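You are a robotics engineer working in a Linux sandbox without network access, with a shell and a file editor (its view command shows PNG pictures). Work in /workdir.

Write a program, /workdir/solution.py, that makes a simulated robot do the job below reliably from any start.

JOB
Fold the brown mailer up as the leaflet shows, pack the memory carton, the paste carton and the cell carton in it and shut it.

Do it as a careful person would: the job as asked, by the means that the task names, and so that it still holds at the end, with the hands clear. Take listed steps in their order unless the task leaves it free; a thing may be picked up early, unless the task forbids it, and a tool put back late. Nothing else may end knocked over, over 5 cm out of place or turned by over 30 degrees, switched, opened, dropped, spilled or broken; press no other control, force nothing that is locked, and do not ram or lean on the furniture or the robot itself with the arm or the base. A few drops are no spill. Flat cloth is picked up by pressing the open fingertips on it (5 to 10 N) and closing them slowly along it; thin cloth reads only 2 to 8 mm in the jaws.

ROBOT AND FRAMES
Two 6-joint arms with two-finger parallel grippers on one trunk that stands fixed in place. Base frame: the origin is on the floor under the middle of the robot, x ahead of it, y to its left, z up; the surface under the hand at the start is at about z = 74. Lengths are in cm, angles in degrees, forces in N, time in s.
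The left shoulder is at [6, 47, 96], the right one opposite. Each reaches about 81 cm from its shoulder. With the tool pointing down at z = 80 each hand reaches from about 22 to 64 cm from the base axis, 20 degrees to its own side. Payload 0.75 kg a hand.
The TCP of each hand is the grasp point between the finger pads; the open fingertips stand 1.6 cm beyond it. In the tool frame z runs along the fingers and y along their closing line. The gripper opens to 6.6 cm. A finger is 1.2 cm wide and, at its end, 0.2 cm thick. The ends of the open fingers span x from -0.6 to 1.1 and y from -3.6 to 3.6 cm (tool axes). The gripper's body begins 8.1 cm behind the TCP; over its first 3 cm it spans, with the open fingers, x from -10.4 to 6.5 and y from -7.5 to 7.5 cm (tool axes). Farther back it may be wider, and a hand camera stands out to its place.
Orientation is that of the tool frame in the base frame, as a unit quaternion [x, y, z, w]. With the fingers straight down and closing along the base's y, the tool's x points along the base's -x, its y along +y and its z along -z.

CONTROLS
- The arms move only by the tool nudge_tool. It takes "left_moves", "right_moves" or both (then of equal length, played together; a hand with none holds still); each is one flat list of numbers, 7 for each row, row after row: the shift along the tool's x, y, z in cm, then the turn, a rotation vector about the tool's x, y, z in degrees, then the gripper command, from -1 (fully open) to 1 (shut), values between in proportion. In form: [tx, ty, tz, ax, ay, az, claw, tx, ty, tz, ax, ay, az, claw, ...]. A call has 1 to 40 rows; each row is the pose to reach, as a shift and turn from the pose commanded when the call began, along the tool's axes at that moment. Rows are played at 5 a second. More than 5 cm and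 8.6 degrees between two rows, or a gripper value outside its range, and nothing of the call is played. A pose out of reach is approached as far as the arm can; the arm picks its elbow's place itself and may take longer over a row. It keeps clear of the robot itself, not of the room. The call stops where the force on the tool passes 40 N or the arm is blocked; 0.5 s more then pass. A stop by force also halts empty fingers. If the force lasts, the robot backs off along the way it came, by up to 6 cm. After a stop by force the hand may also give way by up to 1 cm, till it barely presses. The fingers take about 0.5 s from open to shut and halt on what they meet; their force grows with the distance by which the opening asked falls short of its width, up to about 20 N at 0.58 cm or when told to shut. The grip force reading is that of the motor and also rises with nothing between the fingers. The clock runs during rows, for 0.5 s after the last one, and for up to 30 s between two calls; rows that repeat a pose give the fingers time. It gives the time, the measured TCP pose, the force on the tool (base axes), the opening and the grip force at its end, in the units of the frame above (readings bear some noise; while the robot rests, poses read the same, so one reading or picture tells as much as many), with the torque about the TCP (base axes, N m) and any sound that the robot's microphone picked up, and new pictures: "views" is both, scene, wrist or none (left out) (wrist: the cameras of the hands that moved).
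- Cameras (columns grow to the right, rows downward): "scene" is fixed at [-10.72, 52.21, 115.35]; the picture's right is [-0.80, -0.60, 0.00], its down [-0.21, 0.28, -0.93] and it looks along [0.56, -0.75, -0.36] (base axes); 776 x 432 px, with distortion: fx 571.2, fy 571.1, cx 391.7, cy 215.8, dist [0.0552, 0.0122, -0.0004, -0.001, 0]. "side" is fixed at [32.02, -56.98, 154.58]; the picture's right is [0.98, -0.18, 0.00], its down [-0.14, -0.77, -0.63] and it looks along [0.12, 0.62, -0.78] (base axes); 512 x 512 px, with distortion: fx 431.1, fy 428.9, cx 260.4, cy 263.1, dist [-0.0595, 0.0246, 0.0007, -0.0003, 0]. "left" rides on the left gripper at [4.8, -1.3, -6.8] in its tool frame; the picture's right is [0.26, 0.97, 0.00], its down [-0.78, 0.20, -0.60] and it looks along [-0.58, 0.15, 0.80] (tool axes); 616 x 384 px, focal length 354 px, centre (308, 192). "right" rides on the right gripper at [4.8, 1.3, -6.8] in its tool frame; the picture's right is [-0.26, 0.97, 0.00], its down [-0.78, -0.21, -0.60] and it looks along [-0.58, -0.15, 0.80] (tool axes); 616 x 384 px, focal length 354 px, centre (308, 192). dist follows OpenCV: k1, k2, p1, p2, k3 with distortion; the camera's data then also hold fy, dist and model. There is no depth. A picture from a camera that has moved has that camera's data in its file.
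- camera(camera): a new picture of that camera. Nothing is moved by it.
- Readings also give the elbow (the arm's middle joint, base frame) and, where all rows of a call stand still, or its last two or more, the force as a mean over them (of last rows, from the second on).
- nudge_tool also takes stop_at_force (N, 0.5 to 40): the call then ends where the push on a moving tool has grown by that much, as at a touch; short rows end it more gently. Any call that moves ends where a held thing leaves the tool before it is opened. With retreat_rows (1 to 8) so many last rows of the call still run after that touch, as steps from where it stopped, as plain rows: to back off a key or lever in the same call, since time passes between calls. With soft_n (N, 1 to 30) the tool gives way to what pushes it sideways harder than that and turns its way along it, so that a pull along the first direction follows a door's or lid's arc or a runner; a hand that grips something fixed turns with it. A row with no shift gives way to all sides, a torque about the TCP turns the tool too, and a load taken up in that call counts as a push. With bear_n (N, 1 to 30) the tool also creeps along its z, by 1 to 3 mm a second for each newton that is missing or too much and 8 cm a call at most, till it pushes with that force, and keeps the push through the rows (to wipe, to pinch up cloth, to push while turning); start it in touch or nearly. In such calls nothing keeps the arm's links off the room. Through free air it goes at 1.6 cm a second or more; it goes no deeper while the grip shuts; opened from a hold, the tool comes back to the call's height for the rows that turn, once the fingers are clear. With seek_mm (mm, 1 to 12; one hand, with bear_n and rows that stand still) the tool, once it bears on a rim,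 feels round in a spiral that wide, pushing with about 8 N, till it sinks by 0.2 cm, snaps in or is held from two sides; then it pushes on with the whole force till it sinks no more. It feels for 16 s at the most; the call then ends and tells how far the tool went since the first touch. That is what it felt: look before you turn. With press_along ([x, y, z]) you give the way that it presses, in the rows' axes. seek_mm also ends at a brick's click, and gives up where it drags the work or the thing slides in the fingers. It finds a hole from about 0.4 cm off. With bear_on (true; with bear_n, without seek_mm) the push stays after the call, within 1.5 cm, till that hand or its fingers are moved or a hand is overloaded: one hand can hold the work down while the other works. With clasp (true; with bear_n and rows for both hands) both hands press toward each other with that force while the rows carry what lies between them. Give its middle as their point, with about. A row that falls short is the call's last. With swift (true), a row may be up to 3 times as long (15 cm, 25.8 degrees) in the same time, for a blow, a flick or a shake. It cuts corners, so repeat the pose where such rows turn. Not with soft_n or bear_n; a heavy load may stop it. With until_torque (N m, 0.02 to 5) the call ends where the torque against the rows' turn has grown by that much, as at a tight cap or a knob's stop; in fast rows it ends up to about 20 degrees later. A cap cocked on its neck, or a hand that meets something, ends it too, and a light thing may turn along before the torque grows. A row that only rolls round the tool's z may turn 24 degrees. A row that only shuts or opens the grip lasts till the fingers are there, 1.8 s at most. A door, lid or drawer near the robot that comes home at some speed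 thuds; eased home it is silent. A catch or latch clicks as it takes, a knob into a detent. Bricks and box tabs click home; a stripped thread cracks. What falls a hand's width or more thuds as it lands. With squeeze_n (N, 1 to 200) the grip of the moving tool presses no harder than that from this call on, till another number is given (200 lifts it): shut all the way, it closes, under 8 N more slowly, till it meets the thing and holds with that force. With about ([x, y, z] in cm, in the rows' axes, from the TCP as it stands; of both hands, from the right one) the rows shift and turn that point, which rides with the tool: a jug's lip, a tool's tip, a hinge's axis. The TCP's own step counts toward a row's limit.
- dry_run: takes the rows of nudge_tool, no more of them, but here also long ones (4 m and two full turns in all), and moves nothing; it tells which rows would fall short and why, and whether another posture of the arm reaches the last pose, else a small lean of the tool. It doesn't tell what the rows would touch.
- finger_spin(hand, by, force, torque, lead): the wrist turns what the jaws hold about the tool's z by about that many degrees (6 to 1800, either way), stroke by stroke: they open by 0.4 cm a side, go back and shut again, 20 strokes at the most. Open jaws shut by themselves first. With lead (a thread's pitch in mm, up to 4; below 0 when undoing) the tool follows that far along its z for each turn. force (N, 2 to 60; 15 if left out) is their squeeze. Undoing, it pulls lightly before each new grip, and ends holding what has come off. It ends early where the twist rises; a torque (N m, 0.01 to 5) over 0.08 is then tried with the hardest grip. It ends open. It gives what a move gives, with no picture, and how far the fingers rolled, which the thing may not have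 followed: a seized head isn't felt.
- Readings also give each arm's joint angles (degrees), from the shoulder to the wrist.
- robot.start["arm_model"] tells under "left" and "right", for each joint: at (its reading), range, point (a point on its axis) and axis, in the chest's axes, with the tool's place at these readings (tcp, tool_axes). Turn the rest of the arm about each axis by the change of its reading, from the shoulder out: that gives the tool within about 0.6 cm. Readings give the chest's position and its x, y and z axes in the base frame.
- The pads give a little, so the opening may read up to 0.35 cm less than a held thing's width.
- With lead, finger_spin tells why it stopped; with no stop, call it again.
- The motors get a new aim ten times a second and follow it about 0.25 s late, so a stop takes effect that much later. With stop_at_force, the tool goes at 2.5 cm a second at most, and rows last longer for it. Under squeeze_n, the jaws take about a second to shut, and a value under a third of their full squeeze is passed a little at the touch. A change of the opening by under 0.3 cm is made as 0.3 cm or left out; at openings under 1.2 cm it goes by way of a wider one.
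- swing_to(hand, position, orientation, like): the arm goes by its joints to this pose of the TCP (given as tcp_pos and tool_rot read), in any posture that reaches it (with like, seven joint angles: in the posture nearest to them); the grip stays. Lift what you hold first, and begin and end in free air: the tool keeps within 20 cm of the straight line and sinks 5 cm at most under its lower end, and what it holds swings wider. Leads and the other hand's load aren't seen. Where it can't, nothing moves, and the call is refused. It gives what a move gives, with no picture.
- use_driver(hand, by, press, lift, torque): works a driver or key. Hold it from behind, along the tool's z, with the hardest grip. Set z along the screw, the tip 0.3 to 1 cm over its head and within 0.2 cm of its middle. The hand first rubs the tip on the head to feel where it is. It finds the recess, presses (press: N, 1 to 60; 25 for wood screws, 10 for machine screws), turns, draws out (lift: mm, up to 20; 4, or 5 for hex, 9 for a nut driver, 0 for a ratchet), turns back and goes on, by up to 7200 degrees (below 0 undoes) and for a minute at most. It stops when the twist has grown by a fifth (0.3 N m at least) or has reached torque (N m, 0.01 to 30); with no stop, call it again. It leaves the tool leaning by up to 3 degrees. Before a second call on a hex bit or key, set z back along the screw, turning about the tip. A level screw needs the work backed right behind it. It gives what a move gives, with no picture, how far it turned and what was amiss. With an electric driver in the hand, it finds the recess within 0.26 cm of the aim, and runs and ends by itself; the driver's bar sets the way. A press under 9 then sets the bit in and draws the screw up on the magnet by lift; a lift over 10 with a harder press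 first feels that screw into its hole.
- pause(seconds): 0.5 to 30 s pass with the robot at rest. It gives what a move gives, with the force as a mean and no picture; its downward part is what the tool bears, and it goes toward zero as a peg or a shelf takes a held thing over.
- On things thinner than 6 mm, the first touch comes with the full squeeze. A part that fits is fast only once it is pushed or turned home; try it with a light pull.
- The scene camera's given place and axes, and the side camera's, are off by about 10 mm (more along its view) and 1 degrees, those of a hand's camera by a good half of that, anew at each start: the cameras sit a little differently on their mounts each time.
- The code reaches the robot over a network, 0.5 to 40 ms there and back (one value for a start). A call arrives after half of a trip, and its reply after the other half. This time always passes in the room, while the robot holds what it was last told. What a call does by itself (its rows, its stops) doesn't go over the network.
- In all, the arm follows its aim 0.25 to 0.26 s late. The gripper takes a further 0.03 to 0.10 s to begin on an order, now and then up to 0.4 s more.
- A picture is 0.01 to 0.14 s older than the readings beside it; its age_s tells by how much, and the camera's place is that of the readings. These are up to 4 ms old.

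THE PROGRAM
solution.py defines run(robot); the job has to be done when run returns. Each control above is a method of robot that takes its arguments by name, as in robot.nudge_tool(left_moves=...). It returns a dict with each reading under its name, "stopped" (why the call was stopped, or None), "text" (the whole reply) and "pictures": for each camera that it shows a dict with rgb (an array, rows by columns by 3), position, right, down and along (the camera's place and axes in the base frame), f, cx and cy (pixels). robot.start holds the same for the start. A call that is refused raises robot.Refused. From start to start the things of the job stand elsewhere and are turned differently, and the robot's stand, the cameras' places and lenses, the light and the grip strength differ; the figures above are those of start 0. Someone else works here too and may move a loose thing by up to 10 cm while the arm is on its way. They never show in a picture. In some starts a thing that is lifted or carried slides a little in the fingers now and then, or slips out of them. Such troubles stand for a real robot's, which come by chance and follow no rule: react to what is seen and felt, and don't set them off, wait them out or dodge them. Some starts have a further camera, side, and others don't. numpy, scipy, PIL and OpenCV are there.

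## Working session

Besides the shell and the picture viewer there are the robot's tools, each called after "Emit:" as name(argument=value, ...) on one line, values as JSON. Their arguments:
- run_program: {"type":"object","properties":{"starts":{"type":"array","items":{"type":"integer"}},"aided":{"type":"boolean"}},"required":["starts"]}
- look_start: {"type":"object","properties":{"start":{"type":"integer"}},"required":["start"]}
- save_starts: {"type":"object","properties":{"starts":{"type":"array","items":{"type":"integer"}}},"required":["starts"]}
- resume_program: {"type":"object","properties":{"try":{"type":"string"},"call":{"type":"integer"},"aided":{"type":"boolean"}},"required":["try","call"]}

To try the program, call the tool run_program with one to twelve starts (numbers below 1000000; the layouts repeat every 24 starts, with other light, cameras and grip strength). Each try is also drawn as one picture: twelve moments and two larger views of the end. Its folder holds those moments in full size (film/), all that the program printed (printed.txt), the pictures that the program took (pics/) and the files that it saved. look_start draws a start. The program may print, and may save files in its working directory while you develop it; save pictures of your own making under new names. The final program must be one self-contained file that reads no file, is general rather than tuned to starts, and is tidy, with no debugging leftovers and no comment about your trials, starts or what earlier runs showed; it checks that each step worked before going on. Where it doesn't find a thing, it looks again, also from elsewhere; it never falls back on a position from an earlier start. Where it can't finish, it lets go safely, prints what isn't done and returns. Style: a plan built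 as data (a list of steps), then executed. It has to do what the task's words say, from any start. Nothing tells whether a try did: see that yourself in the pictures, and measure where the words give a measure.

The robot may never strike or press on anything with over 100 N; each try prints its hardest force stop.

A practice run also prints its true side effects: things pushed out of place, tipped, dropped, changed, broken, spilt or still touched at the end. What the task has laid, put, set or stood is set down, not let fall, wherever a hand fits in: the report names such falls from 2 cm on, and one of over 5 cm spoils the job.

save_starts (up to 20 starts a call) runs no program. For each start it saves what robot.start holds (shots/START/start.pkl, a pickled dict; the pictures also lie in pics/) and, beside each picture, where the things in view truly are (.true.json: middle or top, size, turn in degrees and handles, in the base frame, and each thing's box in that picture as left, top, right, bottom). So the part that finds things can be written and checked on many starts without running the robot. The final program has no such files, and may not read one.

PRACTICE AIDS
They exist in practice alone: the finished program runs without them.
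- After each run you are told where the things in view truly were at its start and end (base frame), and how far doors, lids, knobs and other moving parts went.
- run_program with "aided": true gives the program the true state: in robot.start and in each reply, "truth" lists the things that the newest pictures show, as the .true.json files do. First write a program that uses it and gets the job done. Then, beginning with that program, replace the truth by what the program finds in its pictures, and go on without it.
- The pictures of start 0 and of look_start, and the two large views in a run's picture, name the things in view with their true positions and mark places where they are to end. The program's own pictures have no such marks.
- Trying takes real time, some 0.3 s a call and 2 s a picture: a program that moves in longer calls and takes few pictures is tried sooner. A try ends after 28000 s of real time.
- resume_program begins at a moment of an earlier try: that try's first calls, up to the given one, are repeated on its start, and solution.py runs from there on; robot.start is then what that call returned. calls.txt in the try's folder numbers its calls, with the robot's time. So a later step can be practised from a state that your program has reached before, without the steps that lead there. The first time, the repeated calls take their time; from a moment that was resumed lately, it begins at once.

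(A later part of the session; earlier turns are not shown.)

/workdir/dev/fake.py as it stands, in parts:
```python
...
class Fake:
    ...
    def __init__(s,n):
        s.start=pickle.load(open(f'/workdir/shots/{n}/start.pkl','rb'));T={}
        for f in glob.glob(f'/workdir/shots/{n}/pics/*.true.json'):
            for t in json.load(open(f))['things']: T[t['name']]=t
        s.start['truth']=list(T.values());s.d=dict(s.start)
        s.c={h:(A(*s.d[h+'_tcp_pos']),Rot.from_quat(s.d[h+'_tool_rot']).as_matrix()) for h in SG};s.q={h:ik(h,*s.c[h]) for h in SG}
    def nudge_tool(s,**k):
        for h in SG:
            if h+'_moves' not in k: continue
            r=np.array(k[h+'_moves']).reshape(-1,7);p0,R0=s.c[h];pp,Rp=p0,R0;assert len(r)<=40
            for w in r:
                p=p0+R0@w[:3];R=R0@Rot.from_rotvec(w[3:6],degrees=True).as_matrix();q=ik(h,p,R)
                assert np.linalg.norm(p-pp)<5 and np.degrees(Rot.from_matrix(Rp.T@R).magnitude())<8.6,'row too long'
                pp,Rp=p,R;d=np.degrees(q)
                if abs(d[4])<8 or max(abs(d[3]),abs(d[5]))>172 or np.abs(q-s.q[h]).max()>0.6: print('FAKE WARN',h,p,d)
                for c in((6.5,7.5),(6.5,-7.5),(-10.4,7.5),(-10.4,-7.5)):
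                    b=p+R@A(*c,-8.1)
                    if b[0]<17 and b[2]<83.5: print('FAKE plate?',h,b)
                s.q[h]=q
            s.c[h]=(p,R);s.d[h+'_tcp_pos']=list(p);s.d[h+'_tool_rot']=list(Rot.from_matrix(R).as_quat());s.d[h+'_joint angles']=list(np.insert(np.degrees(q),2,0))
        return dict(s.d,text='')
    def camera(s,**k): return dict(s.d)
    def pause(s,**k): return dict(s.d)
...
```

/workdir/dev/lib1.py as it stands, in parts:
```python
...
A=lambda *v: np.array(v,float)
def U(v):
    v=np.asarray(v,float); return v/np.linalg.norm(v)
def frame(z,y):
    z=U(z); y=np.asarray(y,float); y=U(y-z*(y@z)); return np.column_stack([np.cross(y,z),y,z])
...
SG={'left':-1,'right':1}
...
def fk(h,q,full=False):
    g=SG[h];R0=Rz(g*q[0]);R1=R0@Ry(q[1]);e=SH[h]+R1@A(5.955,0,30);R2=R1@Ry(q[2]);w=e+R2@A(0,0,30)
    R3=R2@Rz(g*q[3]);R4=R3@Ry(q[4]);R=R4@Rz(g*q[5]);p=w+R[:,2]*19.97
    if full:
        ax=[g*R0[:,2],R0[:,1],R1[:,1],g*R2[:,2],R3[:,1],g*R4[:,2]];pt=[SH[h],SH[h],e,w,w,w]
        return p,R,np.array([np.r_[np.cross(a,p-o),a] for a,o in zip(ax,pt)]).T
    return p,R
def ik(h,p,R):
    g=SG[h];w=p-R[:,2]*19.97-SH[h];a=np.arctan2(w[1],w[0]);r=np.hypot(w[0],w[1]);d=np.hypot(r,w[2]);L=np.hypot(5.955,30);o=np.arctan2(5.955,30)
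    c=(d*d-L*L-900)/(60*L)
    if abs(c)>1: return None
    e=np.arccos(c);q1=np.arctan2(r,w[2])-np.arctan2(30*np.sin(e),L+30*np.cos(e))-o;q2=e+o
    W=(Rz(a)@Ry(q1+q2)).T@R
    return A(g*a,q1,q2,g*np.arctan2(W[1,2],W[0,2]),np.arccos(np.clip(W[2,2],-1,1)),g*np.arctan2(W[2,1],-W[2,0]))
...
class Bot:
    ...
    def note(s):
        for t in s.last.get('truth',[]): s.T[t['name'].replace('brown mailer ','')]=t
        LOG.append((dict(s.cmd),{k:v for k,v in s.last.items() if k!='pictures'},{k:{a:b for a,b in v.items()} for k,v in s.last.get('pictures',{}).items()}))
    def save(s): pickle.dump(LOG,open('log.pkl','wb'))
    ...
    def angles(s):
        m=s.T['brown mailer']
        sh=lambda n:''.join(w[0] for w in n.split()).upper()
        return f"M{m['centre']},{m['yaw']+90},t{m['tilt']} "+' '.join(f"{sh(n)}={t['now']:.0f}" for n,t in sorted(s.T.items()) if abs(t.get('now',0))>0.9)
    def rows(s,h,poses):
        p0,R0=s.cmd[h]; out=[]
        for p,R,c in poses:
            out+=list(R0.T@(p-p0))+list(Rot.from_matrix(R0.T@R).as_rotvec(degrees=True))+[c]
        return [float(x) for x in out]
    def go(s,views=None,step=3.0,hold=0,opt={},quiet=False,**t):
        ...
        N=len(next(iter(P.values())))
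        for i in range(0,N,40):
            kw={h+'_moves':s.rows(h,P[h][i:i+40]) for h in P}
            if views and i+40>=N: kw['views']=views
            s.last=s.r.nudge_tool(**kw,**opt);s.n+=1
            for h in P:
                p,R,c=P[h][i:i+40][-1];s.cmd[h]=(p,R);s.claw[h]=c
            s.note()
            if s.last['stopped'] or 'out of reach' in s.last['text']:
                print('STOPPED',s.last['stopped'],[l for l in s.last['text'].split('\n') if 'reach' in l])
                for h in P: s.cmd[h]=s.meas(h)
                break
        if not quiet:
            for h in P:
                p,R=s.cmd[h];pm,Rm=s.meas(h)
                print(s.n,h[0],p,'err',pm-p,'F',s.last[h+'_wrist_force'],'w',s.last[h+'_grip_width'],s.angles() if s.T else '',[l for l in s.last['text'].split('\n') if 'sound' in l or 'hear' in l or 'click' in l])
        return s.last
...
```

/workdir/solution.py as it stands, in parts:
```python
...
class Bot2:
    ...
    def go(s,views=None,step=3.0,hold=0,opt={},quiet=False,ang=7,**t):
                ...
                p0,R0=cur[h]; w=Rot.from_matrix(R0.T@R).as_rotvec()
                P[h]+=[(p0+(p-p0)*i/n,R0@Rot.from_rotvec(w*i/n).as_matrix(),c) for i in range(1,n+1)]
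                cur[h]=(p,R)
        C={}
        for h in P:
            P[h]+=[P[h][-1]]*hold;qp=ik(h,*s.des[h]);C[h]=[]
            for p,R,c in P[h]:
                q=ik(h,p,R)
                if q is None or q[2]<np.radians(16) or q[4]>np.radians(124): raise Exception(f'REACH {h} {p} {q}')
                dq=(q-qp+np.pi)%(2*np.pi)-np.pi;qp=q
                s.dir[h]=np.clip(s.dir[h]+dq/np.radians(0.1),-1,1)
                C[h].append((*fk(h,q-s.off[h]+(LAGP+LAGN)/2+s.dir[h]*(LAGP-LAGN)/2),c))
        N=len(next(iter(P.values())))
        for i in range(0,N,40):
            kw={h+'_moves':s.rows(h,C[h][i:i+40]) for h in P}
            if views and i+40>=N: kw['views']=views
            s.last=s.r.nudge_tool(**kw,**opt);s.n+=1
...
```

```bash
cd /workdir
cat > dev/lib2.py <<'E'
LAGP=np.radians([0.12,0.45,0.35,0.0,0.25,0.3]);LAGN=np.radians([0.05,-0.8,-0.5,-0.4,-0.25,-0.2])
KP=A(43,265,227,10,37,10.4)
OFF20=dict(right=[-0.06,0.44,-0.73,-0.64,3.42,1.66],left=[-0.46,-0.27,0.13,2.31,1.77,3.69])
SHIFT20=dict(right=A(.58,.27,0),left=A(.99,.28,0))
def claw(w): return float(np.clip(1-2*w/6.6,-1,1))
def T(tip,R,w=0.0,f=0,F=(0,0,0)):
    "f: 0 middle, +-1 the finger on that side of tool y"
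    off=A(0.31,f*w/2,1.6);return (tip-R@off,R,claw(w),A(*F),off)
class Bot2:
    def __init__(s,robot,off=OFF20,shift=SHIFT20):
        s.r=robot;s.last=robot.start;s.off={h:np.radians(v) for h,v in off.items()};s.shift=shift;s.n=0;s.T={}
        s.cmd={h:s.read(h) for h in SG};s.F={h:np.zeros(3) for h in SG};s.pt={h:A(.31,0,1.6) for h in SG}
        s.des={h:s.true(h) for h in SG};s.dir={h:np.zeros(6) for h in SG};s.note()
    note=Bot.note;save=Bot.save;M=Bot.M;angles=Bot.angles;rows=Bot.rows
    def read(s,h): return np.array(s.last[h+'_tcp_pos'],float),Rot.from_quat(s.last[h+'_tool_rot']).as_matrix()
    def q(s,h): return np.radians(np.delete(s.last[h+'_joint angles'],2))
    def true(s,h):
        q=s.q(h);p,R=fk(h,q);pr,Rr=s.read(h);p2,R2=fk(h,q+s.off[h]);return p2+pr-p+s.shift[h],R2
    def tip(s,h):
        p,R=s.true(h);return p+R@s.pt[h]
    def go(s,views=None,step=3.0,hold=0,opt={},quiet=False,ang=7,**t):
        t={h:(v if isinstance(v,list) else [v]) for h,v in t.items()}
        P={h:[] for h in t};cur={h:(*s.des[h],s.F[h]) for h in t}
        for k in range(max(len(v) for v in t.values())):
            n=1;tg={h:v[min(k,len(v)-1)] for h,v in t.items()}
            for h,(p,R,c,F,off) in tg.items():
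                p0,R0,F0=cur[h];s.pt[h]=off
                n=max(n,int(np.ceil(np.linalg.norm(p-p0)/step)),int(np.ceil(np.degrees(Rot.from_matrix(R0.T@R).magnitude())/ang)))
            for h,(p,R,c,F,off) in tg.items():
                p0,R0,F0=cur[h]; w=Rot.from_matrix(R0.T@R).as_rotvec();a=p0+R0@off;e=p+R@off
                for i in range(1,n+1):
                    Ri=R0@Rot.from_rotvec(w*i/n).as_matrix();P[h].append((a+(e-a)*i/n-Ri@off,Ri,c,F0+(F-F0)*i/n))
                cur[h]=(p,R,F)
        C={}
        for h in P:
            P[h]+=[P[h][-1]]*hold;sh=s.shift[h];qp=ik(h,s.des[h][0]-sh,s.des[h][1]);C[h]=[];Fp=s.F[h]
            for p,R,c,F in P[h]:
                q=ik(h,p-sh,R)
                if q is None or q[2]<np.radians(16) or q[4]>np.radians(124): raise Exception(f'REACH {h} {p} {q}')
                J=fk(h,q,True)[2];W=lambda F:(J[:3].T@F+J[3:].T@np.cross(R@s.pt[h],F))/100/KP
                dq=(q-qp+np.pi)%(2*np.pi)-np.pi+W(F-Fp);qp=q;Fp=F
                s.dir[h]=np.clip(s.dir[h]+dq/np.radians(0.1),-1,1)
                C[h].append((*fk(h,q-s.off[h]+W(F)+(LAGP+LAGN)/2+s.dir[h]*(LAGP-LAGN)/2),c))
        N=len(next(iter(P.values())))
        for i in range(0,N,40):
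            kw={h+'_moves':s.rows(h,C[h][i:i+40]) for h in P}
            if views and i+40>=N: kw['views']=views
            s.last=s.r.nudge_tool(**kw,**opt);s.n+=1
            for h in P:
                p,R,c=C[h][i:i+40][-1];s.cmd[h]=(p,R);s.des[h]=P[h][i:i+40][-1][:2];s.F[h]=P[h][i:i+40][-1][3]
            s.note()
            if s.last['stopped'] or 'out of reach' in s.last['text']:
                print('STOPPED',s.last['stopped'],[l for l in s.last['text'].split('\n') if 'reach' in l])
                s.save();raise SystemExit
        if not quiet:
            o,M=s.M()
            for h in P:
                p,R=s.des[h]
                print(s.n,h[0],M.T@(p+R@s.pt[h]-o),'at',M.T@(s.tip(h)-o),'F',(M.T@s.last[h+'_wrist_force']).round(0),s.last[h+'_grip_width'],s.angles() if h==list(P)[-1] else '',*[l for l in s.last['text'].split('\n') if 'sound' in l or 'hear' in l or 'click' in l])
        return s.last
    def cam(s,c):
        r=s.r.camera(camera=c);s.n+=1
        for t in r.get('truth',[]): s.T[t['name'].replace('brown mailer ','')]=t
        return r
    def wait(s,t):
        s.last=s.r.pause(seconds=t);s.n+=1;s.note();print('wait',t,s.angles())
def tilt(d,a,y):
    "tool leaning by a degrees so the tips lead along d"
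    a=np.radians(a);return frame(U(d)*np.sin(a)-A(0,0,np.cos(a)),y)
E
cat dev/lib1.py dev/lib2.py > solution.py; cat >> solution.py <<'E'
def run(robot):
    b=Bot2(robot)
    o,M=b.M()
    W=lambda *p:o+M@A(*p)
    RL=tilt(A(0.5,-0.8,0),25,A(0.8,0.5,0))
    d=M@A(0,1,0)
    RR=tilt(d,20,d)
    S=lambda y,z,F=(0,0,0):T(W(-2.5,y,z),RR,6.6,-1,M@A(*F))
    b.go(right=S(-23,15),quiet=True)
    b.go(left=T(W(0,3,15),RL),quiet=True)
    b.go(left=T(W(0,3,2),RL),right=S(-23,2),views='both')
    b.go(left=T(W(0,3,.8),RL),right=S(-23,.5),step=.5)
    b.go(left=T(W(0,3,.4),RL,F=(0,0,-10)),right=S(-23,.1,(0,0,-1)),step=.3,hold=2)
    for y in (-22.5,-22,-21.8):
        b.go(right=S(y,0.1,(0,0,-1)))
    b.go(right=S(-21.7,0.1,(0,4,-1)),hold=2)
    b.cam('scene');b.cam('right')
    for z in (0.3,0.6,1,1.5,2,2.5):
        b.go(right=S(-15.8-np.sqrt(5.9**2-z*z),z,(0,4,0)))
    b.cam('scene');b.cam('right')
    for y in (-19,-17,-15,-13):
        b.go(right=S(y,2.5))
    b.cam('scene')
    b.go(right=S(-23,2.5),views='both')
    b.wait(5);b.wait(20)
    b.save()
E
python3 dev/fake.py 20 | grep -i -E "fake|error|reach"
```

```text
(no output)
```

Emit:
run_program(starts=[20], aided=true)

```text
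start 20: the program ran to its end; ended at 47 s after 27 calls; force stops 0; side effects: wj mailer is still touched; picture: runs/011_start20/film.png
truly, at the start (base frame, cm): brown mailer middle [34.5, -7.5, 74.1], turned -103.0 degrees; memory carton middle [42.7, 19.2, 74.8], turned -171.0 degrees; brown mailer inside top [34.9, -7.6, 74.3], turned -103.0 degrees; paste carton middle [67.5, 13.2, 74.9], turned 131.0 degrees; cell carton middle [48.7, 9.3, 74.8], turned 88.0 degrees; brown mailer back wall middle [42.6, -9.3, 74.1], turned to -0.0 degrees (shut 90.0, open 0.0); brown mailer front wall middle [26.5, -5.7, 74.1], turned to 0.0 degrees (shut 90.0, open 0.0); brown mailer right outer wall middle [31.9, -19.3, 74.1], turned to -0.0 degrees (shut 90.0, open 0.0); brown mailer right back ear middle [40.1, -19.8, 74.1], turned to 0.0 degrees (shut 90.0, open 0.0); brown mailer right front ear middle [24.2, -16.3, 74.1], turned to -0.0 degrees (shut 90.0, open 0.0); brown mailer right wall top middle [31.2, -22.7, 74.1], turned to -0.0 degrees (shut 90.0, open 0.0); brown mailer left outer wall middle [37.1, 4.2, 74.1], turned to -0.0 degrees (shut 90.0, open 0.0); brown mailer left back ear middle [44.8, 1.2, 74.1], turned to 0.0 degrees (shut 90.0, open 0.0); brown mailer left front ear middle [28.9, 4.7, 74.1], turned to -0.0 degrees (shut 90.0, open 0.0); brown mailer lid middle [50.6, -11.1, 74.1], turned to -0.0 degrees (shut 90.0, open 0.0); brown mailer right inner wall middle [30.4, -26.0, 74.1], turned to -0.0 degrees (shut 90.0, open 0.0)
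truly, at the end (base frame, cm): brown mailer middle [34.6, -7.3, 74.1], turned -103.0 degrees; memory carton middle [42.7, 19.2, 74.8], turned -171.0 degrees; brown mailer inside top [35.0, -7.3, 74.3], turned -103.0 degrees; paste carton middle [67.5, 13.2, 74.9], turned 131.0 degrees; cell carton middle [48.7, 9.3, 74.8], turned 88.0 degrees; brown mailer right inner wall middle [30.4, -25.7, 74.2], turned to -0.5 degrees (shut 90.0, open 0.0); brown mailer right wall top middle [31.2, -22.3, 74.2], turned to -0.3 degrees (shut 90.0, open 0.0); brown mailer left outer wall middle [37.3, 4.4, 74.2], turned to 0.3 degrees (shut 90.0, open 0.0); brown mailer front wall middle [26.5, -5.4, 74.2], turned to 0.1 degrees (shut 90.0, open 0.0); brown mailer back wall middle [42.7, -9.1, 74.1], turned to 0.0 degrees (shut 90.0, open 0.0); brown mailer right outer wall middle [31.9, -19.0, 74.2], turned to 0.6 degrees (shut 90.0, open 0.0); brown mailer left front ear middle [29.1, 5.0, 74.2], turned to 0.0 degrees (shut 90.0, open 0.0); brown mailer left back ear middle [45.0, 1.4, 74.2], turned to 0.1 degrees (shut 90.0, open 0.0); brown mailer left wall top middle [38.1, 7.8, 74.2], turned to -0.0 degrees (shut 90.0, open 0.0); brown mailer right front ear middle [24.3, -15.9, 74.2], turned to 0.0 degrees (shut 90.0, open 0.0); brown mailer right back ear middle [40.2, -19.6, 74.2], turned to 0.0 degrees (shut 90.0, open 0.0)
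truly, parts that move: brown mailer back wall turns from 90 (shut) to 0 (open) degrees: -0 at the start, -0 to 0.1 on the way, 0 at the end; brown mailer front wall turns from 90 (shut) to 0 (open) degrees: 0 at the start, 0 to 0.1 on the way, 0.1 at the end; brown mailer right outer wall turns from 90 (shut) to 0 (open) degrees: -0 at the start, -0 to 1.8 on the way, 0.6 at the end; brown mailer right back ear turns from 90 (shut) to 0 (open) degrees: 0 at the start, 0 to 0 on the way, 0 at the end; brown mailer right front ear turns from 90 (shut) to 0 (open) degrees: -0 at the start, -0 to -0 on the way, 0 at the end; brown mailer right wall top turns from 90 (shut) to 0 (open) degrees: -0 at the start, -0.3 to 11.2 on the way, -0.3 at the end; brown mailer left outer wall turns from 90 (shut) to 0 (open) degrees: -0 at the start, -0 to 0.4 on the way, 0.3 at the end; brown mailer left back ear turns from 90 (shut) to 0 (open) degrees: 0 at the start, 0 to 0.1 on the way, 0.1 at the end
3 l [-0.  3.  2.] at [0.16 3.21 1.93] F [ 1. -1.  4.] 0.0 
3 r [ -2.5 -23.    2. ] at [ -2.48 -22.75   2.2 ] F [1. 1. 3.] 6.59 M[34.5, -7.5, 74.1],-13.0,t0 
4 l [-0.   3.   0.8] at [0.06 3.2  0.62] F [-4.  4.  5.] 0.0 
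4 r [ -2.5 -23.    0.5] at [ -2.62 -22.89   0.64] F [-1. -1.  1.] 6.59 M[34.5, -7.5, 74.1],-13.0,t0 
5 l [-0.   3.   0.4] at [0.03 3.19 0.55] F [ 0. -1. 16.] 0.0 
5 r [ -2.5 -23.    0.1] at [ -2.61 -22.89   0.18] F [ 0. -1.  3.] 6.59 M[34.5, -7.5, 74.1],-13.0,t0 
6 r [ -2.5 -22.5   0.1] at [ -2.46 -22.23   0.2 ] F [-3. -5.  3.] 6.59 M[34.5, -7.5, 74.1],-13.0,t0 
7 r [ -2.5 -22.    0.1] at [ -2.48 -21.82   0.25] F [-4. -5.  3.] 6.59 M[34.5, -7.5, 74.1],-13.0,t0 
8 r [ -2.5 -21.8   0.1] at [ -2.45 -21.8    0.17] F [-4. -8.  4.] 6.59 M[34.5, -7.5, 74.1],-13.0,t0 
9 r [ -2.48 -21.8    0.1 ] at [ -2.53 -21.78   0.19] F [ -3. -14.   5.] 6.59 M[34.5, -7.4, 74.1],-13.0,t0 
12 r [ -2.48 -21.79   0.3 ] at [ -2.54 -21.77   0.34] F [ 2. -8. -6.] 6.59 M[34.5, -7.4, 74.1],-13.0,t0 
13 r [ -2.48 -21.77   0.6 ] at [ -2.55 -21.78   0.69] F [ 1. -7. -5.] 6.59 M[34.5, -7.4, 74.1],-13.0,t0 ROW=2
14 r [ -2.55 -21.83   1.  ] at [ -2.57 -21.68   0.99] F [ 2. -6. -5.] 6.59 M[34.6, -7.3, 74.1],-13.0,t0 RIW=4 RWT=4
15 r [ -2.55 -21.72   1.5 ] at [ -2.57 -21.62   1.62] F [-0. -7. -5.] 6.59 M[34.6, -7.3, 74.1],-13.0,t0 RIW=7 RWT=7
16 r [ -2.55 -21.57   2.  ] at [ -2.59 -21.47   2.17] F [-1. -7. -4.] 6.59 M[34.6, -7.3, 74.1],-13.0,t0 RIW=9 RWT=9
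17 r [ -2.55 -21.36   2.5 ] at [ -2.58 -21.27   2.67] F [-1. -8. -4.] 6.59 M[34.6, -7.3, 74.1],-13.0,t0 RIW=12 RWT=11
20 r [ -2.53 -19.31   2.5 ] at [ -2.84 -19.15   2.66] F [-4. -5.  3.] 6.59 M[34.6, -7.2, 74.1],-13.0,t0 
21 r [ -2.53 -17.31   2.5 ] at [ -2.65 -17.2    2.72] F [-4. -6.  2.] 6.59 M[34.6, -7.2, 74.1],-13.0,t0 
22 r [ -2.53 -15.31   2.5 ] at [ -2.71 -15.28   2.73] F [-3. -5.  2.] 6.59 M[34.6, -7.2, 74.1],-13.0,t0 
23 r [ -2.53 -13.31   2.5 ] at [ -2.74 -13.3    2.68] F [-4. -6.  3.] 6.59 M[34.6, -7.2, 74.1],-13.0,t0 
25 r [ -2.53 -23.31   2.5 ] at [ -2.63 -23.     2.79] F [ 4.  7. -4.] 6.59 M[34.6, -7.2, 74.1],-13.0,t0 
wait 5 M[34.6, -7.2, 74.1],-13.0,t0 
wait 20 M[34.6, -7.3, 74.1],-13.0,t0
```

```bash
cd /workdir; ls -la . dev runs
```

```text
.:
total 44
drwxr-xr-x  7 agent agent 4096 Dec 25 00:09 .
drwxr-xr-x 22 root  root  4096 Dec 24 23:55 ..
drwxr-xr-x  2 agent agent 4096 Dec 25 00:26 dev
drwxr-xr-x  2 agent agent 4096 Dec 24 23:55 pics
drwxr-xr-x 11 agent agent 4096 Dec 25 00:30 runs
drwxr-xr-x 26 agent agent 4096 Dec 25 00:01 shots
-rw-r--r--  1 agent agent 9963 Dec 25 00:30 solution.py
drwxr-xr-x  3 agent agent 4096 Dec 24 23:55 start0

dev:
total 52
drwxr-xr-x 2 agent agent 4096 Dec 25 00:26 .
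drwxr-xr-x 7 agent agent 4096 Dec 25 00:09 ..
-rw-r--r-- 1 agent agent 2275 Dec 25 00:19 cal.py
-rw-r--r-- 1 agent agent 1753 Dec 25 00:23 fake.py
-rw-r--r-- 1 agent agent 3401 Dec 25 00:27 finger.py
-rw-r--r-- 1 agent agent 4005 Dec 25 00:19 flat.py
-rw-r--r-- 1 agent agent  816 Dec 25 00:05 kin.py
-rw-r--r-- 1 agent agent 1760 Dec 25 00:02 lib0.py
-rw-r--r-- 1 agent agent 4868 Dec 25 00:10 lib1.py
-rw-r--r-- 1 agent agent 4170 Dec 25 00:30 lib2.py
-rw-r--r-- 1 agent agent  929 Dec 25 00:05 mont.py

runs:
total 44
drwxr-xr-x 11 agent agent 4096 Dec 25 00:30 .
drwxr-xr-x  7 agent agent 4096 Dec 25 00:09 ..
drwxr-xr-x  4 agent agent 4096 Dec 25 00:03 003_start6
drwxr-xr-x  4 agent agent 4096 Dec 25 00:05 004_start6
drwxr-xr-x  4 agent agent 4096 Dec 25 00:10 005_start8
drwxr-xr-x  4 agent agent 4096 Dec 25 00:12 006_start8
drwxr-xr-x  4 agent agent 4096 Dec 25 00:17 007_start20
drwxr-xr-x  4 agent agent 4096 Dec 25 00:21 008_start20
drwxr-xr-x  4 agent agent 4096 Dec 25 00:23 009_start20
drwxr-xr-x  4 agent agent 4096 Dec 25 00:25 010_start20
drwxr-xr-x  4 agent agent 4096 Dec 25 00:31 011_start20
```

```bash
cd /workdir; cat dev/lib1.py dev/lib2.py; echo ------; sed -n '/^def run/,$p' solution.py; cat dev/fake.py dev/mont.py
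```

```text
import numpy as np, cv2, pickle, time
from scipy.spatial.transform import Rotation as Rot
np.set_printoptions(precision=2,suppress=True,linewidth=200)
A=lambda *v: np.array(v,float)
def U(v):
    v=np.asarray(v,float); return v/np.linalg.norm(v)
def frame(z,y):
    z=U(z); y=np.asarray(y,float); y=U(y-z*(y@z)); return np.column_stack([np.cross(y,z),y,z])
def Rz(a): c,s=np.cos(a),np.sin(a); return np.array([[c,-s,0],[s,c,0],[0,0,1]])
def Ry(a): c,s=np.cos(a),np.sin(a); return np.array([[c,0,s],[0,1,0],[-s,0,c]])
def Rx(a): c,s=np.cos(a),np.sin(a); return np.array([[1,0,0],[0,c,-s],[0,s,c]])
SG={'left':-1,'right':1}
SH={'left':A(6,47,96),'right':A(6,-47,96)}
def fk(h,q,full=False):
    g=SG[h];R0=Rz(g*q[0]);R1=R0@Ry(q[1]);e=SH[h]+R1@A(5.955,0,30);R2=R1@Ry(q[2]);w=e+R2@A(0,0,30)
    R3=R2@Rz(g*q[3]);R4=R3@Ry(q[4]);R=R4@Rz(g*q[5]);p=w+R[:,2]*19.97
    if full:
        ax=[g*R0[:,2],R0[:,1],R1[:,1],g*R2[:,2],R3[:,1],g*R4[:,2]];pt=[SH[h],SH[h],e,w,w,w]
        return p,R,np.array([np.r_[np.cross(a,p-o),a] for a,o in zip(ax,pt)]).T
    return p,R
def ik(h,p,R):
    g=SG[h];w=p-R[:,2]*19.97-SH[h];a=np.arctan2(w[1],w[0]);r=np.hypot(w[0],w[1]);d=np.hypot(r,w[2]);L=np.hypot(5.955,30);o=np.arctan2(5.955,30)
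    c=(d*d-L*L-900)/(60*L)
    if abs(c)>1: return None
    e=np.arccos(c);q1=np.arctan2(r,w[2])-np.arctan2(30*np.sin(e),L+30*np.cos(e))-o;q2=e+o
    W=(Rz(a)@Ry(q1+q2)).T@R
    return A(g*a,q1,q2,g*np.arctan2(W[1,2],W[0,2]),np.arccos(np.clip(W[2,2],-1,1)),g*np.arctan2(W[2,1],-W[2,0]))
LOG=[]
class Bot:
    def __init__(s,robot):
        s.r=robot; s.last=robot.start
        s.cmd={h:s.meas(h) for h in('left','right')}
        s.claw={h:-1.0 for h in('left','right')}
        s.n=0;s.T={}
        s.note()
    def note(s):
        for t in s.last.get('truth',[]): s.T[t['name'].replace('brown mailer ','')]=t
        LOG.append((dict(s.cmd),{k:v for k,v in s.last.items() if k!='pictures'},{k:{a:b for a,b in v.items()} for k,v in s.last.get('pictures',{}).items()}))
    def save(s): pickle.dump(LOG,open('log.pkl','wb'))
    def meas(s,h):
        return np.array(s.last[h+'_tcp_pos'],float),Rot.from_quat(s.last[h+'_tool_rot']).as_matrix()
    def M(s):
        m=s.T['brown mailer'];return A(m['centre'][0],m['centre'][1],74.0),Rz(np.radians(m['yaw']+90))
    def angles(s):
        m=s.T['brown mailer']
        sh=lambda n:''.join(w[0] for w in n.split()).upper()
        return f"M{m['centre']},{m['yaw']+90},t{m['tilt']} "+' '.join(f"{sh(n)}={t['now']:.0f}" for n,t in sorted(s.T.items()) if abs(t.get('now',0))>0.9)
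    def rows(s,h,poses):
        p0,R0=s.cmd[h]; out=[]
        for p,R,c in poses:
            out+=list(R0.T@(p-p0))+list(Rot.from_matrix(R0.T@R).as_rotvec(degrees=True))+[c]
        return [float(x) for x in out]
    def go(s,views=None,step=3.0,hold=0,opt={},quiet=False,**t):
        t={h:(v if isinstance(v,list) else [v]) for h,v in t.items()}
        P={h:[] for h in t};cur={h:s.cmd[h] for h in t}
        for k in range(max(len(v) for v in t.values())):
            n=1;tg={h:v[min(k,len(v)-1)] for h,v in t.items()}
            for h,(p,R,c) in tg.items():
                p0,R0=cur[h]
                n=max(n,int(np.ceil(np.linalg.norm(p-p0)/step)),int(np.ceil(np.degrees(Rot.from_matrix(R0.T@R).magnitude())/8)))
            for h,(p,R,c) in tg.items():
                p0,R0=cur[h]; w=Rot.from_matrix(R0.T@R).as_rotvec()
                P[h]+=[(p0+(p-p0)*i/n,R0@Rot.from_rotvec(w*i/n).as_matrix(),c) for i in range(1,n+1)]
                cur[h]=(p,R)
        for h in P:
            P[h]+=[P[h][-1]]*hold
            for p,R,c in P[h]:
                q=ik(h,p,R)
                if q is None or q[2]<np.radians(22) or q[4]>np.radians(124): print('!!REACH',h,p,q);break
        N=len(next(iter(P.values())))
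        for i in range(0,N,40):
            kw={h+'_moves':s.rows(h,P[h][i:i+40]) for h in P}
            if views and i+40>=N: kw['views']=views
            s.last=s.r.nudge_tool(**kw,**opt);s.n+=1
            for h in P:
                p,R,c=P[h][i:i+40][-1];s.cmd[h]=(p,R);s.claw[h]=c
            s.note()
            if s.last['stopped'] or 'out of reach' in s.last['text']:
                print('STOPPED',s.last['stopped'],[l for l in s.last['text'].split('\n') if 'reach' in l])
                for h in P: s.cmd[h]=s.meas(h)
                break
        if not quiet:
            for h in P:
                p,R=s.cmd[h];pm,Rm=s.meas(h)
                print(s.n,h[0],p,'err',pm-p,'F',s.last[h+'_wrist_force'],'w',s.last[h+'_grip_width'],s.angles() if s.T else '',[l for l in s.last['text'].split('\n') if 'sound' in l or 'hear' in l or 'click' in l])
        return s.last
    def cam(s,c):
        r=s.r.camera(camera=c);s.n+=1
        for t in r.get('truth',[]): s.T[t['name'].replace('brown mailer ','')]=t
        return r
def tipPose(tip,R,c,off=(0,0,1.6)): return (tip-R@A(*off),R,c)
LAGP=np.radians([0.12,0.45,0.35,0.0,0.25,0.3]);LAGN=np.radians([0.05,-0.8,-0.5,-0.4,-0.25,-0.2])
KP=A(43,265,227,10,37,10.4)
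OFF20=dict(right=[-0.06,0.44,-0.73,-0.64,3.42,1.66],left=[-0.46,-0.27,0.13,2.31,1.77,3.69])
SHIFT20=dict(right=A(.58,.27,0),left=A(.99,.28,0))
def claw(w): return float(np.clip(1-2*w/6.6,-1,1))
def T(tip,R,w=0.0,f=0,F=(0,0,0)):
    "f: 0 middle, +-1 the finger on that side of tool y"
    off=A(0.31,f*w/2,1.6);return (tip-R@off,R,claw(w),A(*F),off)
class Bot2:
    def __init__(s,robot,off=OFF20,shift=SHIFT20):
        s.r=robot;s.last=robot.start;s.off={h:np.radians(v) for h,v in off.items()};s.shift=shift;s.n=0;s.T={}
        s.cmd={h:s.read(h) for h in SG};s.F={h:np.zeros(3) for h in SG};s.pt={h:A(.31,0,1.6) for h in SG}
        s.des={h:s.true(h) for h in SG};s.dir={h:np.zeros(6) for h in SG};s.note()
    note=Bot.note;save=Bot.save;M=Bot.M;angles=Bot.angles;rows=Bot.rows
    def read(s,h): return np.array(s.last[h+'_tcp_pos'],float),Rot.from_quat(s.last[h+'_tool_rot']).as_matrix()
    def q(s,h): return np.radians(np.delete(s.last[h+'_joint angles'],2))
    def true(s,h):
        q=s.q(h);p,R=fk(h,q);pr,Rr=s.read(h);p2,R2=fk(h,q+s.off[h]);return p2+pr-p+s.shift[h],R2
    def tip(s,h):
        p,R=s.true(h);return p+R@s.pt[h]
    def go(s,views=None,step=3.0,hold=0,opt={},quiet=False,ang=7,**t):
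        t={h:(v if isinstance(v,list) else [v]) for h,v in t.items()}
        P={h:[] for h in t};cur={h:(*s.des[h],s.F[h]) for h in t}
        for k in range(max(len(v) for v in t.values())):
            n=1;tg={h:v[min(k,len(v)-1)] for h,v in t.items()}
            for h,(p,R,c,F,off) in tg.items():
                p0,R0,F0=cur[h];s.pt[h]=off
                n=max(n,int(np.ceil(np.linalg.norm(p-p0)/step)),int(np.ceil(np.degrees(Rot.from_matrix(R0.T@R).magnitude())/ang)))
            for h,(p,R,c,F,off) in tg.items():
                p0,R0,F0=cur[h]; w=Rot.from_matrix(R0.T@R).as_rotvec();a=p0+R0@off;e=p+R@off
                for i in range(1,n+1):
                    Ri=R0@Rot.from_rotvec(w*i/n).as_matrix();P[h].append((a+(e-a)*i/n-Ri@off,Ri,c,F0+(F-F0)*i/n))
                cur[h]=(p,R,F)
        C={}
        for h in P:
            P[h]+=[P[h][-1]]*hold;sh=s.shift[h];qp=ik(h,s.des[h][0]-sh,s.des[h][1]);C[h]=[];Fp=s.F[h]
            for p,R,c,F in P[h]:
                q=ik(h,p-sh,R)
                if q is None or q[2]<np.radians(16) or q[4]>np.radians(124): raise Exception(f'REACH {h} {p} {q}')
                J=fk(h,q,True)[2];W=lambda F:(J[:3].T@F+J[3:].T@np.cross(R@s.pt[h],F))/100/KP
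                dq=(q-qp+np.pi)%(2*np.pi)-np.pi+W(F-Fp);qp=q;Fp=F
                s.dir[h]=np.clip(s.dir[h]+dq/np.radians(0.1),-1,1)
                C[h].append((*fk(h,q-s.off[h]+W(F)+(LAGP+LAGN)/2+s.dir[h]*(LAGP-LAGN)/2),c))
        N=len(next(iter(P.values())))
        for i in range(0,N,40):
            kw={h+'_moves':s.rows(h,C[h][i:i+40]) for h in P}
            if views and i+40>=N: kw['views']=views
            s.last=s.r.nudge_tool(**kw,**opt);s.n+=1
            for h in P:
                p,R,c=C[h][i:i+40][-1];s.cmd[h]=(p,R);s.des[h]=P[h][i:i+40][-1][:2];s.F[h]=P[h][i:i+40][-1][3]
            s.note()
            if s.last['stopped'] or 'out of reach' in s.last['text']:
                print('STOPPED',s.last['stopped'],[l for l in s.last['text'].split('\n') if 'reach' in l])
                s.save();raise SystemExit
        if not quiet:
            o,M=s.M()
            for h in P:
                p,R=s.des[h]
                print(s.n,h[0],M.T@(p+R@s.pt[h]-o),'at',M.T@(s.tip(h)-o),'F',(M.T@s.last[h+'_wrist_force']).round(0),s.last[h+'_grip_width'],s.angles() if h==list(P)[-1] else '',*[l for l in s.last['text'].split('\n') if 'sound' in l or 'hear' in l or 'click' in l])
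        return s.last
    def cam(s,c):
        r=s.r.camera(camera=c);s.n+=1
        for t in r.get('truth',[]): s.T[t['name'].replace('brown mailer ','')]=t
        return r
    def wait(s,t):
        s.last=s.r.pause(seconds=t);s.n+=1;s.note();print('wait',t,s.angles())
def tilt(d,a,y):
    "tool leaning by a degrees so the tips lead along d"
    a=np.radians(a);return frame(U(d)*np.sin(a)-A(0,0,np.cos(a)),y)
------
def run(robot):
    b=Bot2(robot)
    o,M=b.M()
    W=lambda *p:o+M@A(*p)
    RL=tilt(A(0.5,-0.8,0),25,A(0.8,0.5,0))
    d=M@A(0,1,0)
    RR=tilt(d,20,d)
    S=lambda y,z,F=(0,0,0):T(W(-2.5,y,z),RR,6.6,-1,M@A(*F))
    b.go(right=S(-23,15),quiet=True)
    b.go(left=T(W(0,3,15),RL),quiet=True)
    b.go(left=T(W(0,3,2),RL),right=S(-23,2),views='both')
    b.go(left=T(W(0,3,.8),RL),right=S(-23,.5),step=.5)
    b.go(left=T(W(0,3,.4),RL,F=(0,0,-10)),right=S(-23,.1,(0,0,-1)),step=.3,hold=2)
    for y in (-22.5,-22,-21.8):
        b.go(right=S(y,0.1,(0,0,-1)))
    b.go(right=S(-21.7,0.1,(0,4,-1)),hold=2)
    b.cam('scene');b.cam('right')
    for z in (0.3,0.6,1,1.5,2,2.5):
        b.go(right=S(-15.8-np.sqrt(5.9**2-z*z),z,(0,4,0)))
    b.cam('scene');b.cam('right')
    for y in (-19,-17,-15,-13):
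        b.go(right=S(y,2.5))
    b.cam('scene')
    b.go(right=S(-23,2.5),views='both')
    b.wait(5);b.wait(20)
    b.save()
import sys,pickle,json,glob,runpy;sys.path.insert(0,'/workdir/dev')
from lib1 import *
class Fake:
    class Refused(Exception): pass
    def __init__(s,n):
        s.start=pickle.load(open(f'/workdir/shots/{n}/start.pkl','rb'));T={}
        for f in glob.glob(f'/workdir/shots/{n}/pics/*.true.json'):
            for t in json.load(open(f))['things']: T[t['name']]=t
        s.start['truth']=list(T.values());s.d=dict(s.start)
        s.c={h:(A(*s.d[h+'_tcp_pos']),Rot.from_quat(s.d[h+'_tool_rot']).as_matrix()) for h in SG};s.q={h:ik(h,*s.c[h]) for h in SG}
    def nudge_tool(s,**k):
        for h in SG:
            if h+'_moves' not in k: continue
            r=np.array(k[h+'_moves']).reshape(-1,7);p0,R0=s.c[h];pp,Rp=p0,R0;assert len(r)<=40
            for w in r:
                p=p0+R0@w[:3];R=R0@Rot.from_rotvec(w[3:6],degrees=True).as_matrix();q=ik(h,p,R)
                assert np.linalg.norm(p-pp)<5 and np.degrees(Rot.from_matrix(Rp.T@R).magnitude())<8.6,'row too long'
                pp,Rp=p,R;d=np.degrees(q)
                if abs(d[4])<8 or max(abs(d[3]),abs(d[5]))>172 or np.abs(q-s.q[h]).max()>0.6: print('FAKE WARN',h,p,d)
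                for c in((6.5,7.5),(6.5,-7.5),(-10.4,7.5),(-10.4,-7.5)):
                    b=p+R@A(*c,-8.1)
                    if b[0]<17 and b[2]<83.5: print('FAKE plate?',h,b)
                s.q[h]=q
            s.c[h]=(p,R);s.d[h+'_tcp_pos']=list(p);s.d[h+'_tool_rot']=list(Rot.from_matrix(R).as_quat());s.d[h+'_joint angles']=list(np.insert(np.degrees(q),2,0))
        return dict(s.d,text='')
    def camera(s,**k): return dict(s.d)
    def pause(s,**k): return dict(s.d)
if __name__=='__main__':
    import os;os.chdir('/tmp');runpy.run_path('/workdir/solution.py')['run'](Fake(int(sys.argv[1])))
import sys,cv2,numpy as np,os
def mont(files,out,n=2,scale=1.0,rot=False):
    ims=[]
    if os.path.exists(out): os.remove(out)
    files=[f for f in files if os.path.exists(f)]
    for f in files:
        im=cv2.imread(f)
        if rot and ('left' in os.path.basename(f) or 'right' in os.path.basename(f)): im=im[::-1,::-1].copy()
        im=cv2.resize(im,None,fx=scale,fy=scale,interpolation=cv2.INTER_CUBIC if scale>1 else cv2.INTER_AREA)
        cv2.putText(im,os.path.basename(f)[:-4],(5,16),0,0.5,(0,255,255),1)
        ims.append(im)
    H=max(i.shape[0] for i in ims);W=max(i.shape[1] for i in ims)
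    ims=[cv2.copyMakeBorder(i,0,H-i.shape[0],0,W-i.shape[1],0) for i in ims]
    while len(ims)%n: ims.append(np.zeros_like(ims[0]))
    cv2.imwrite(out,np.vstack([np.hstack(ims[i:i+n]) for i in range(0,len(ims),n)]))
if __name__=='__main__':
    mont(sys.argv[3:],'/tmp/m.png',int(sys.argv[1]),float(sys.argv[2]),True)
```

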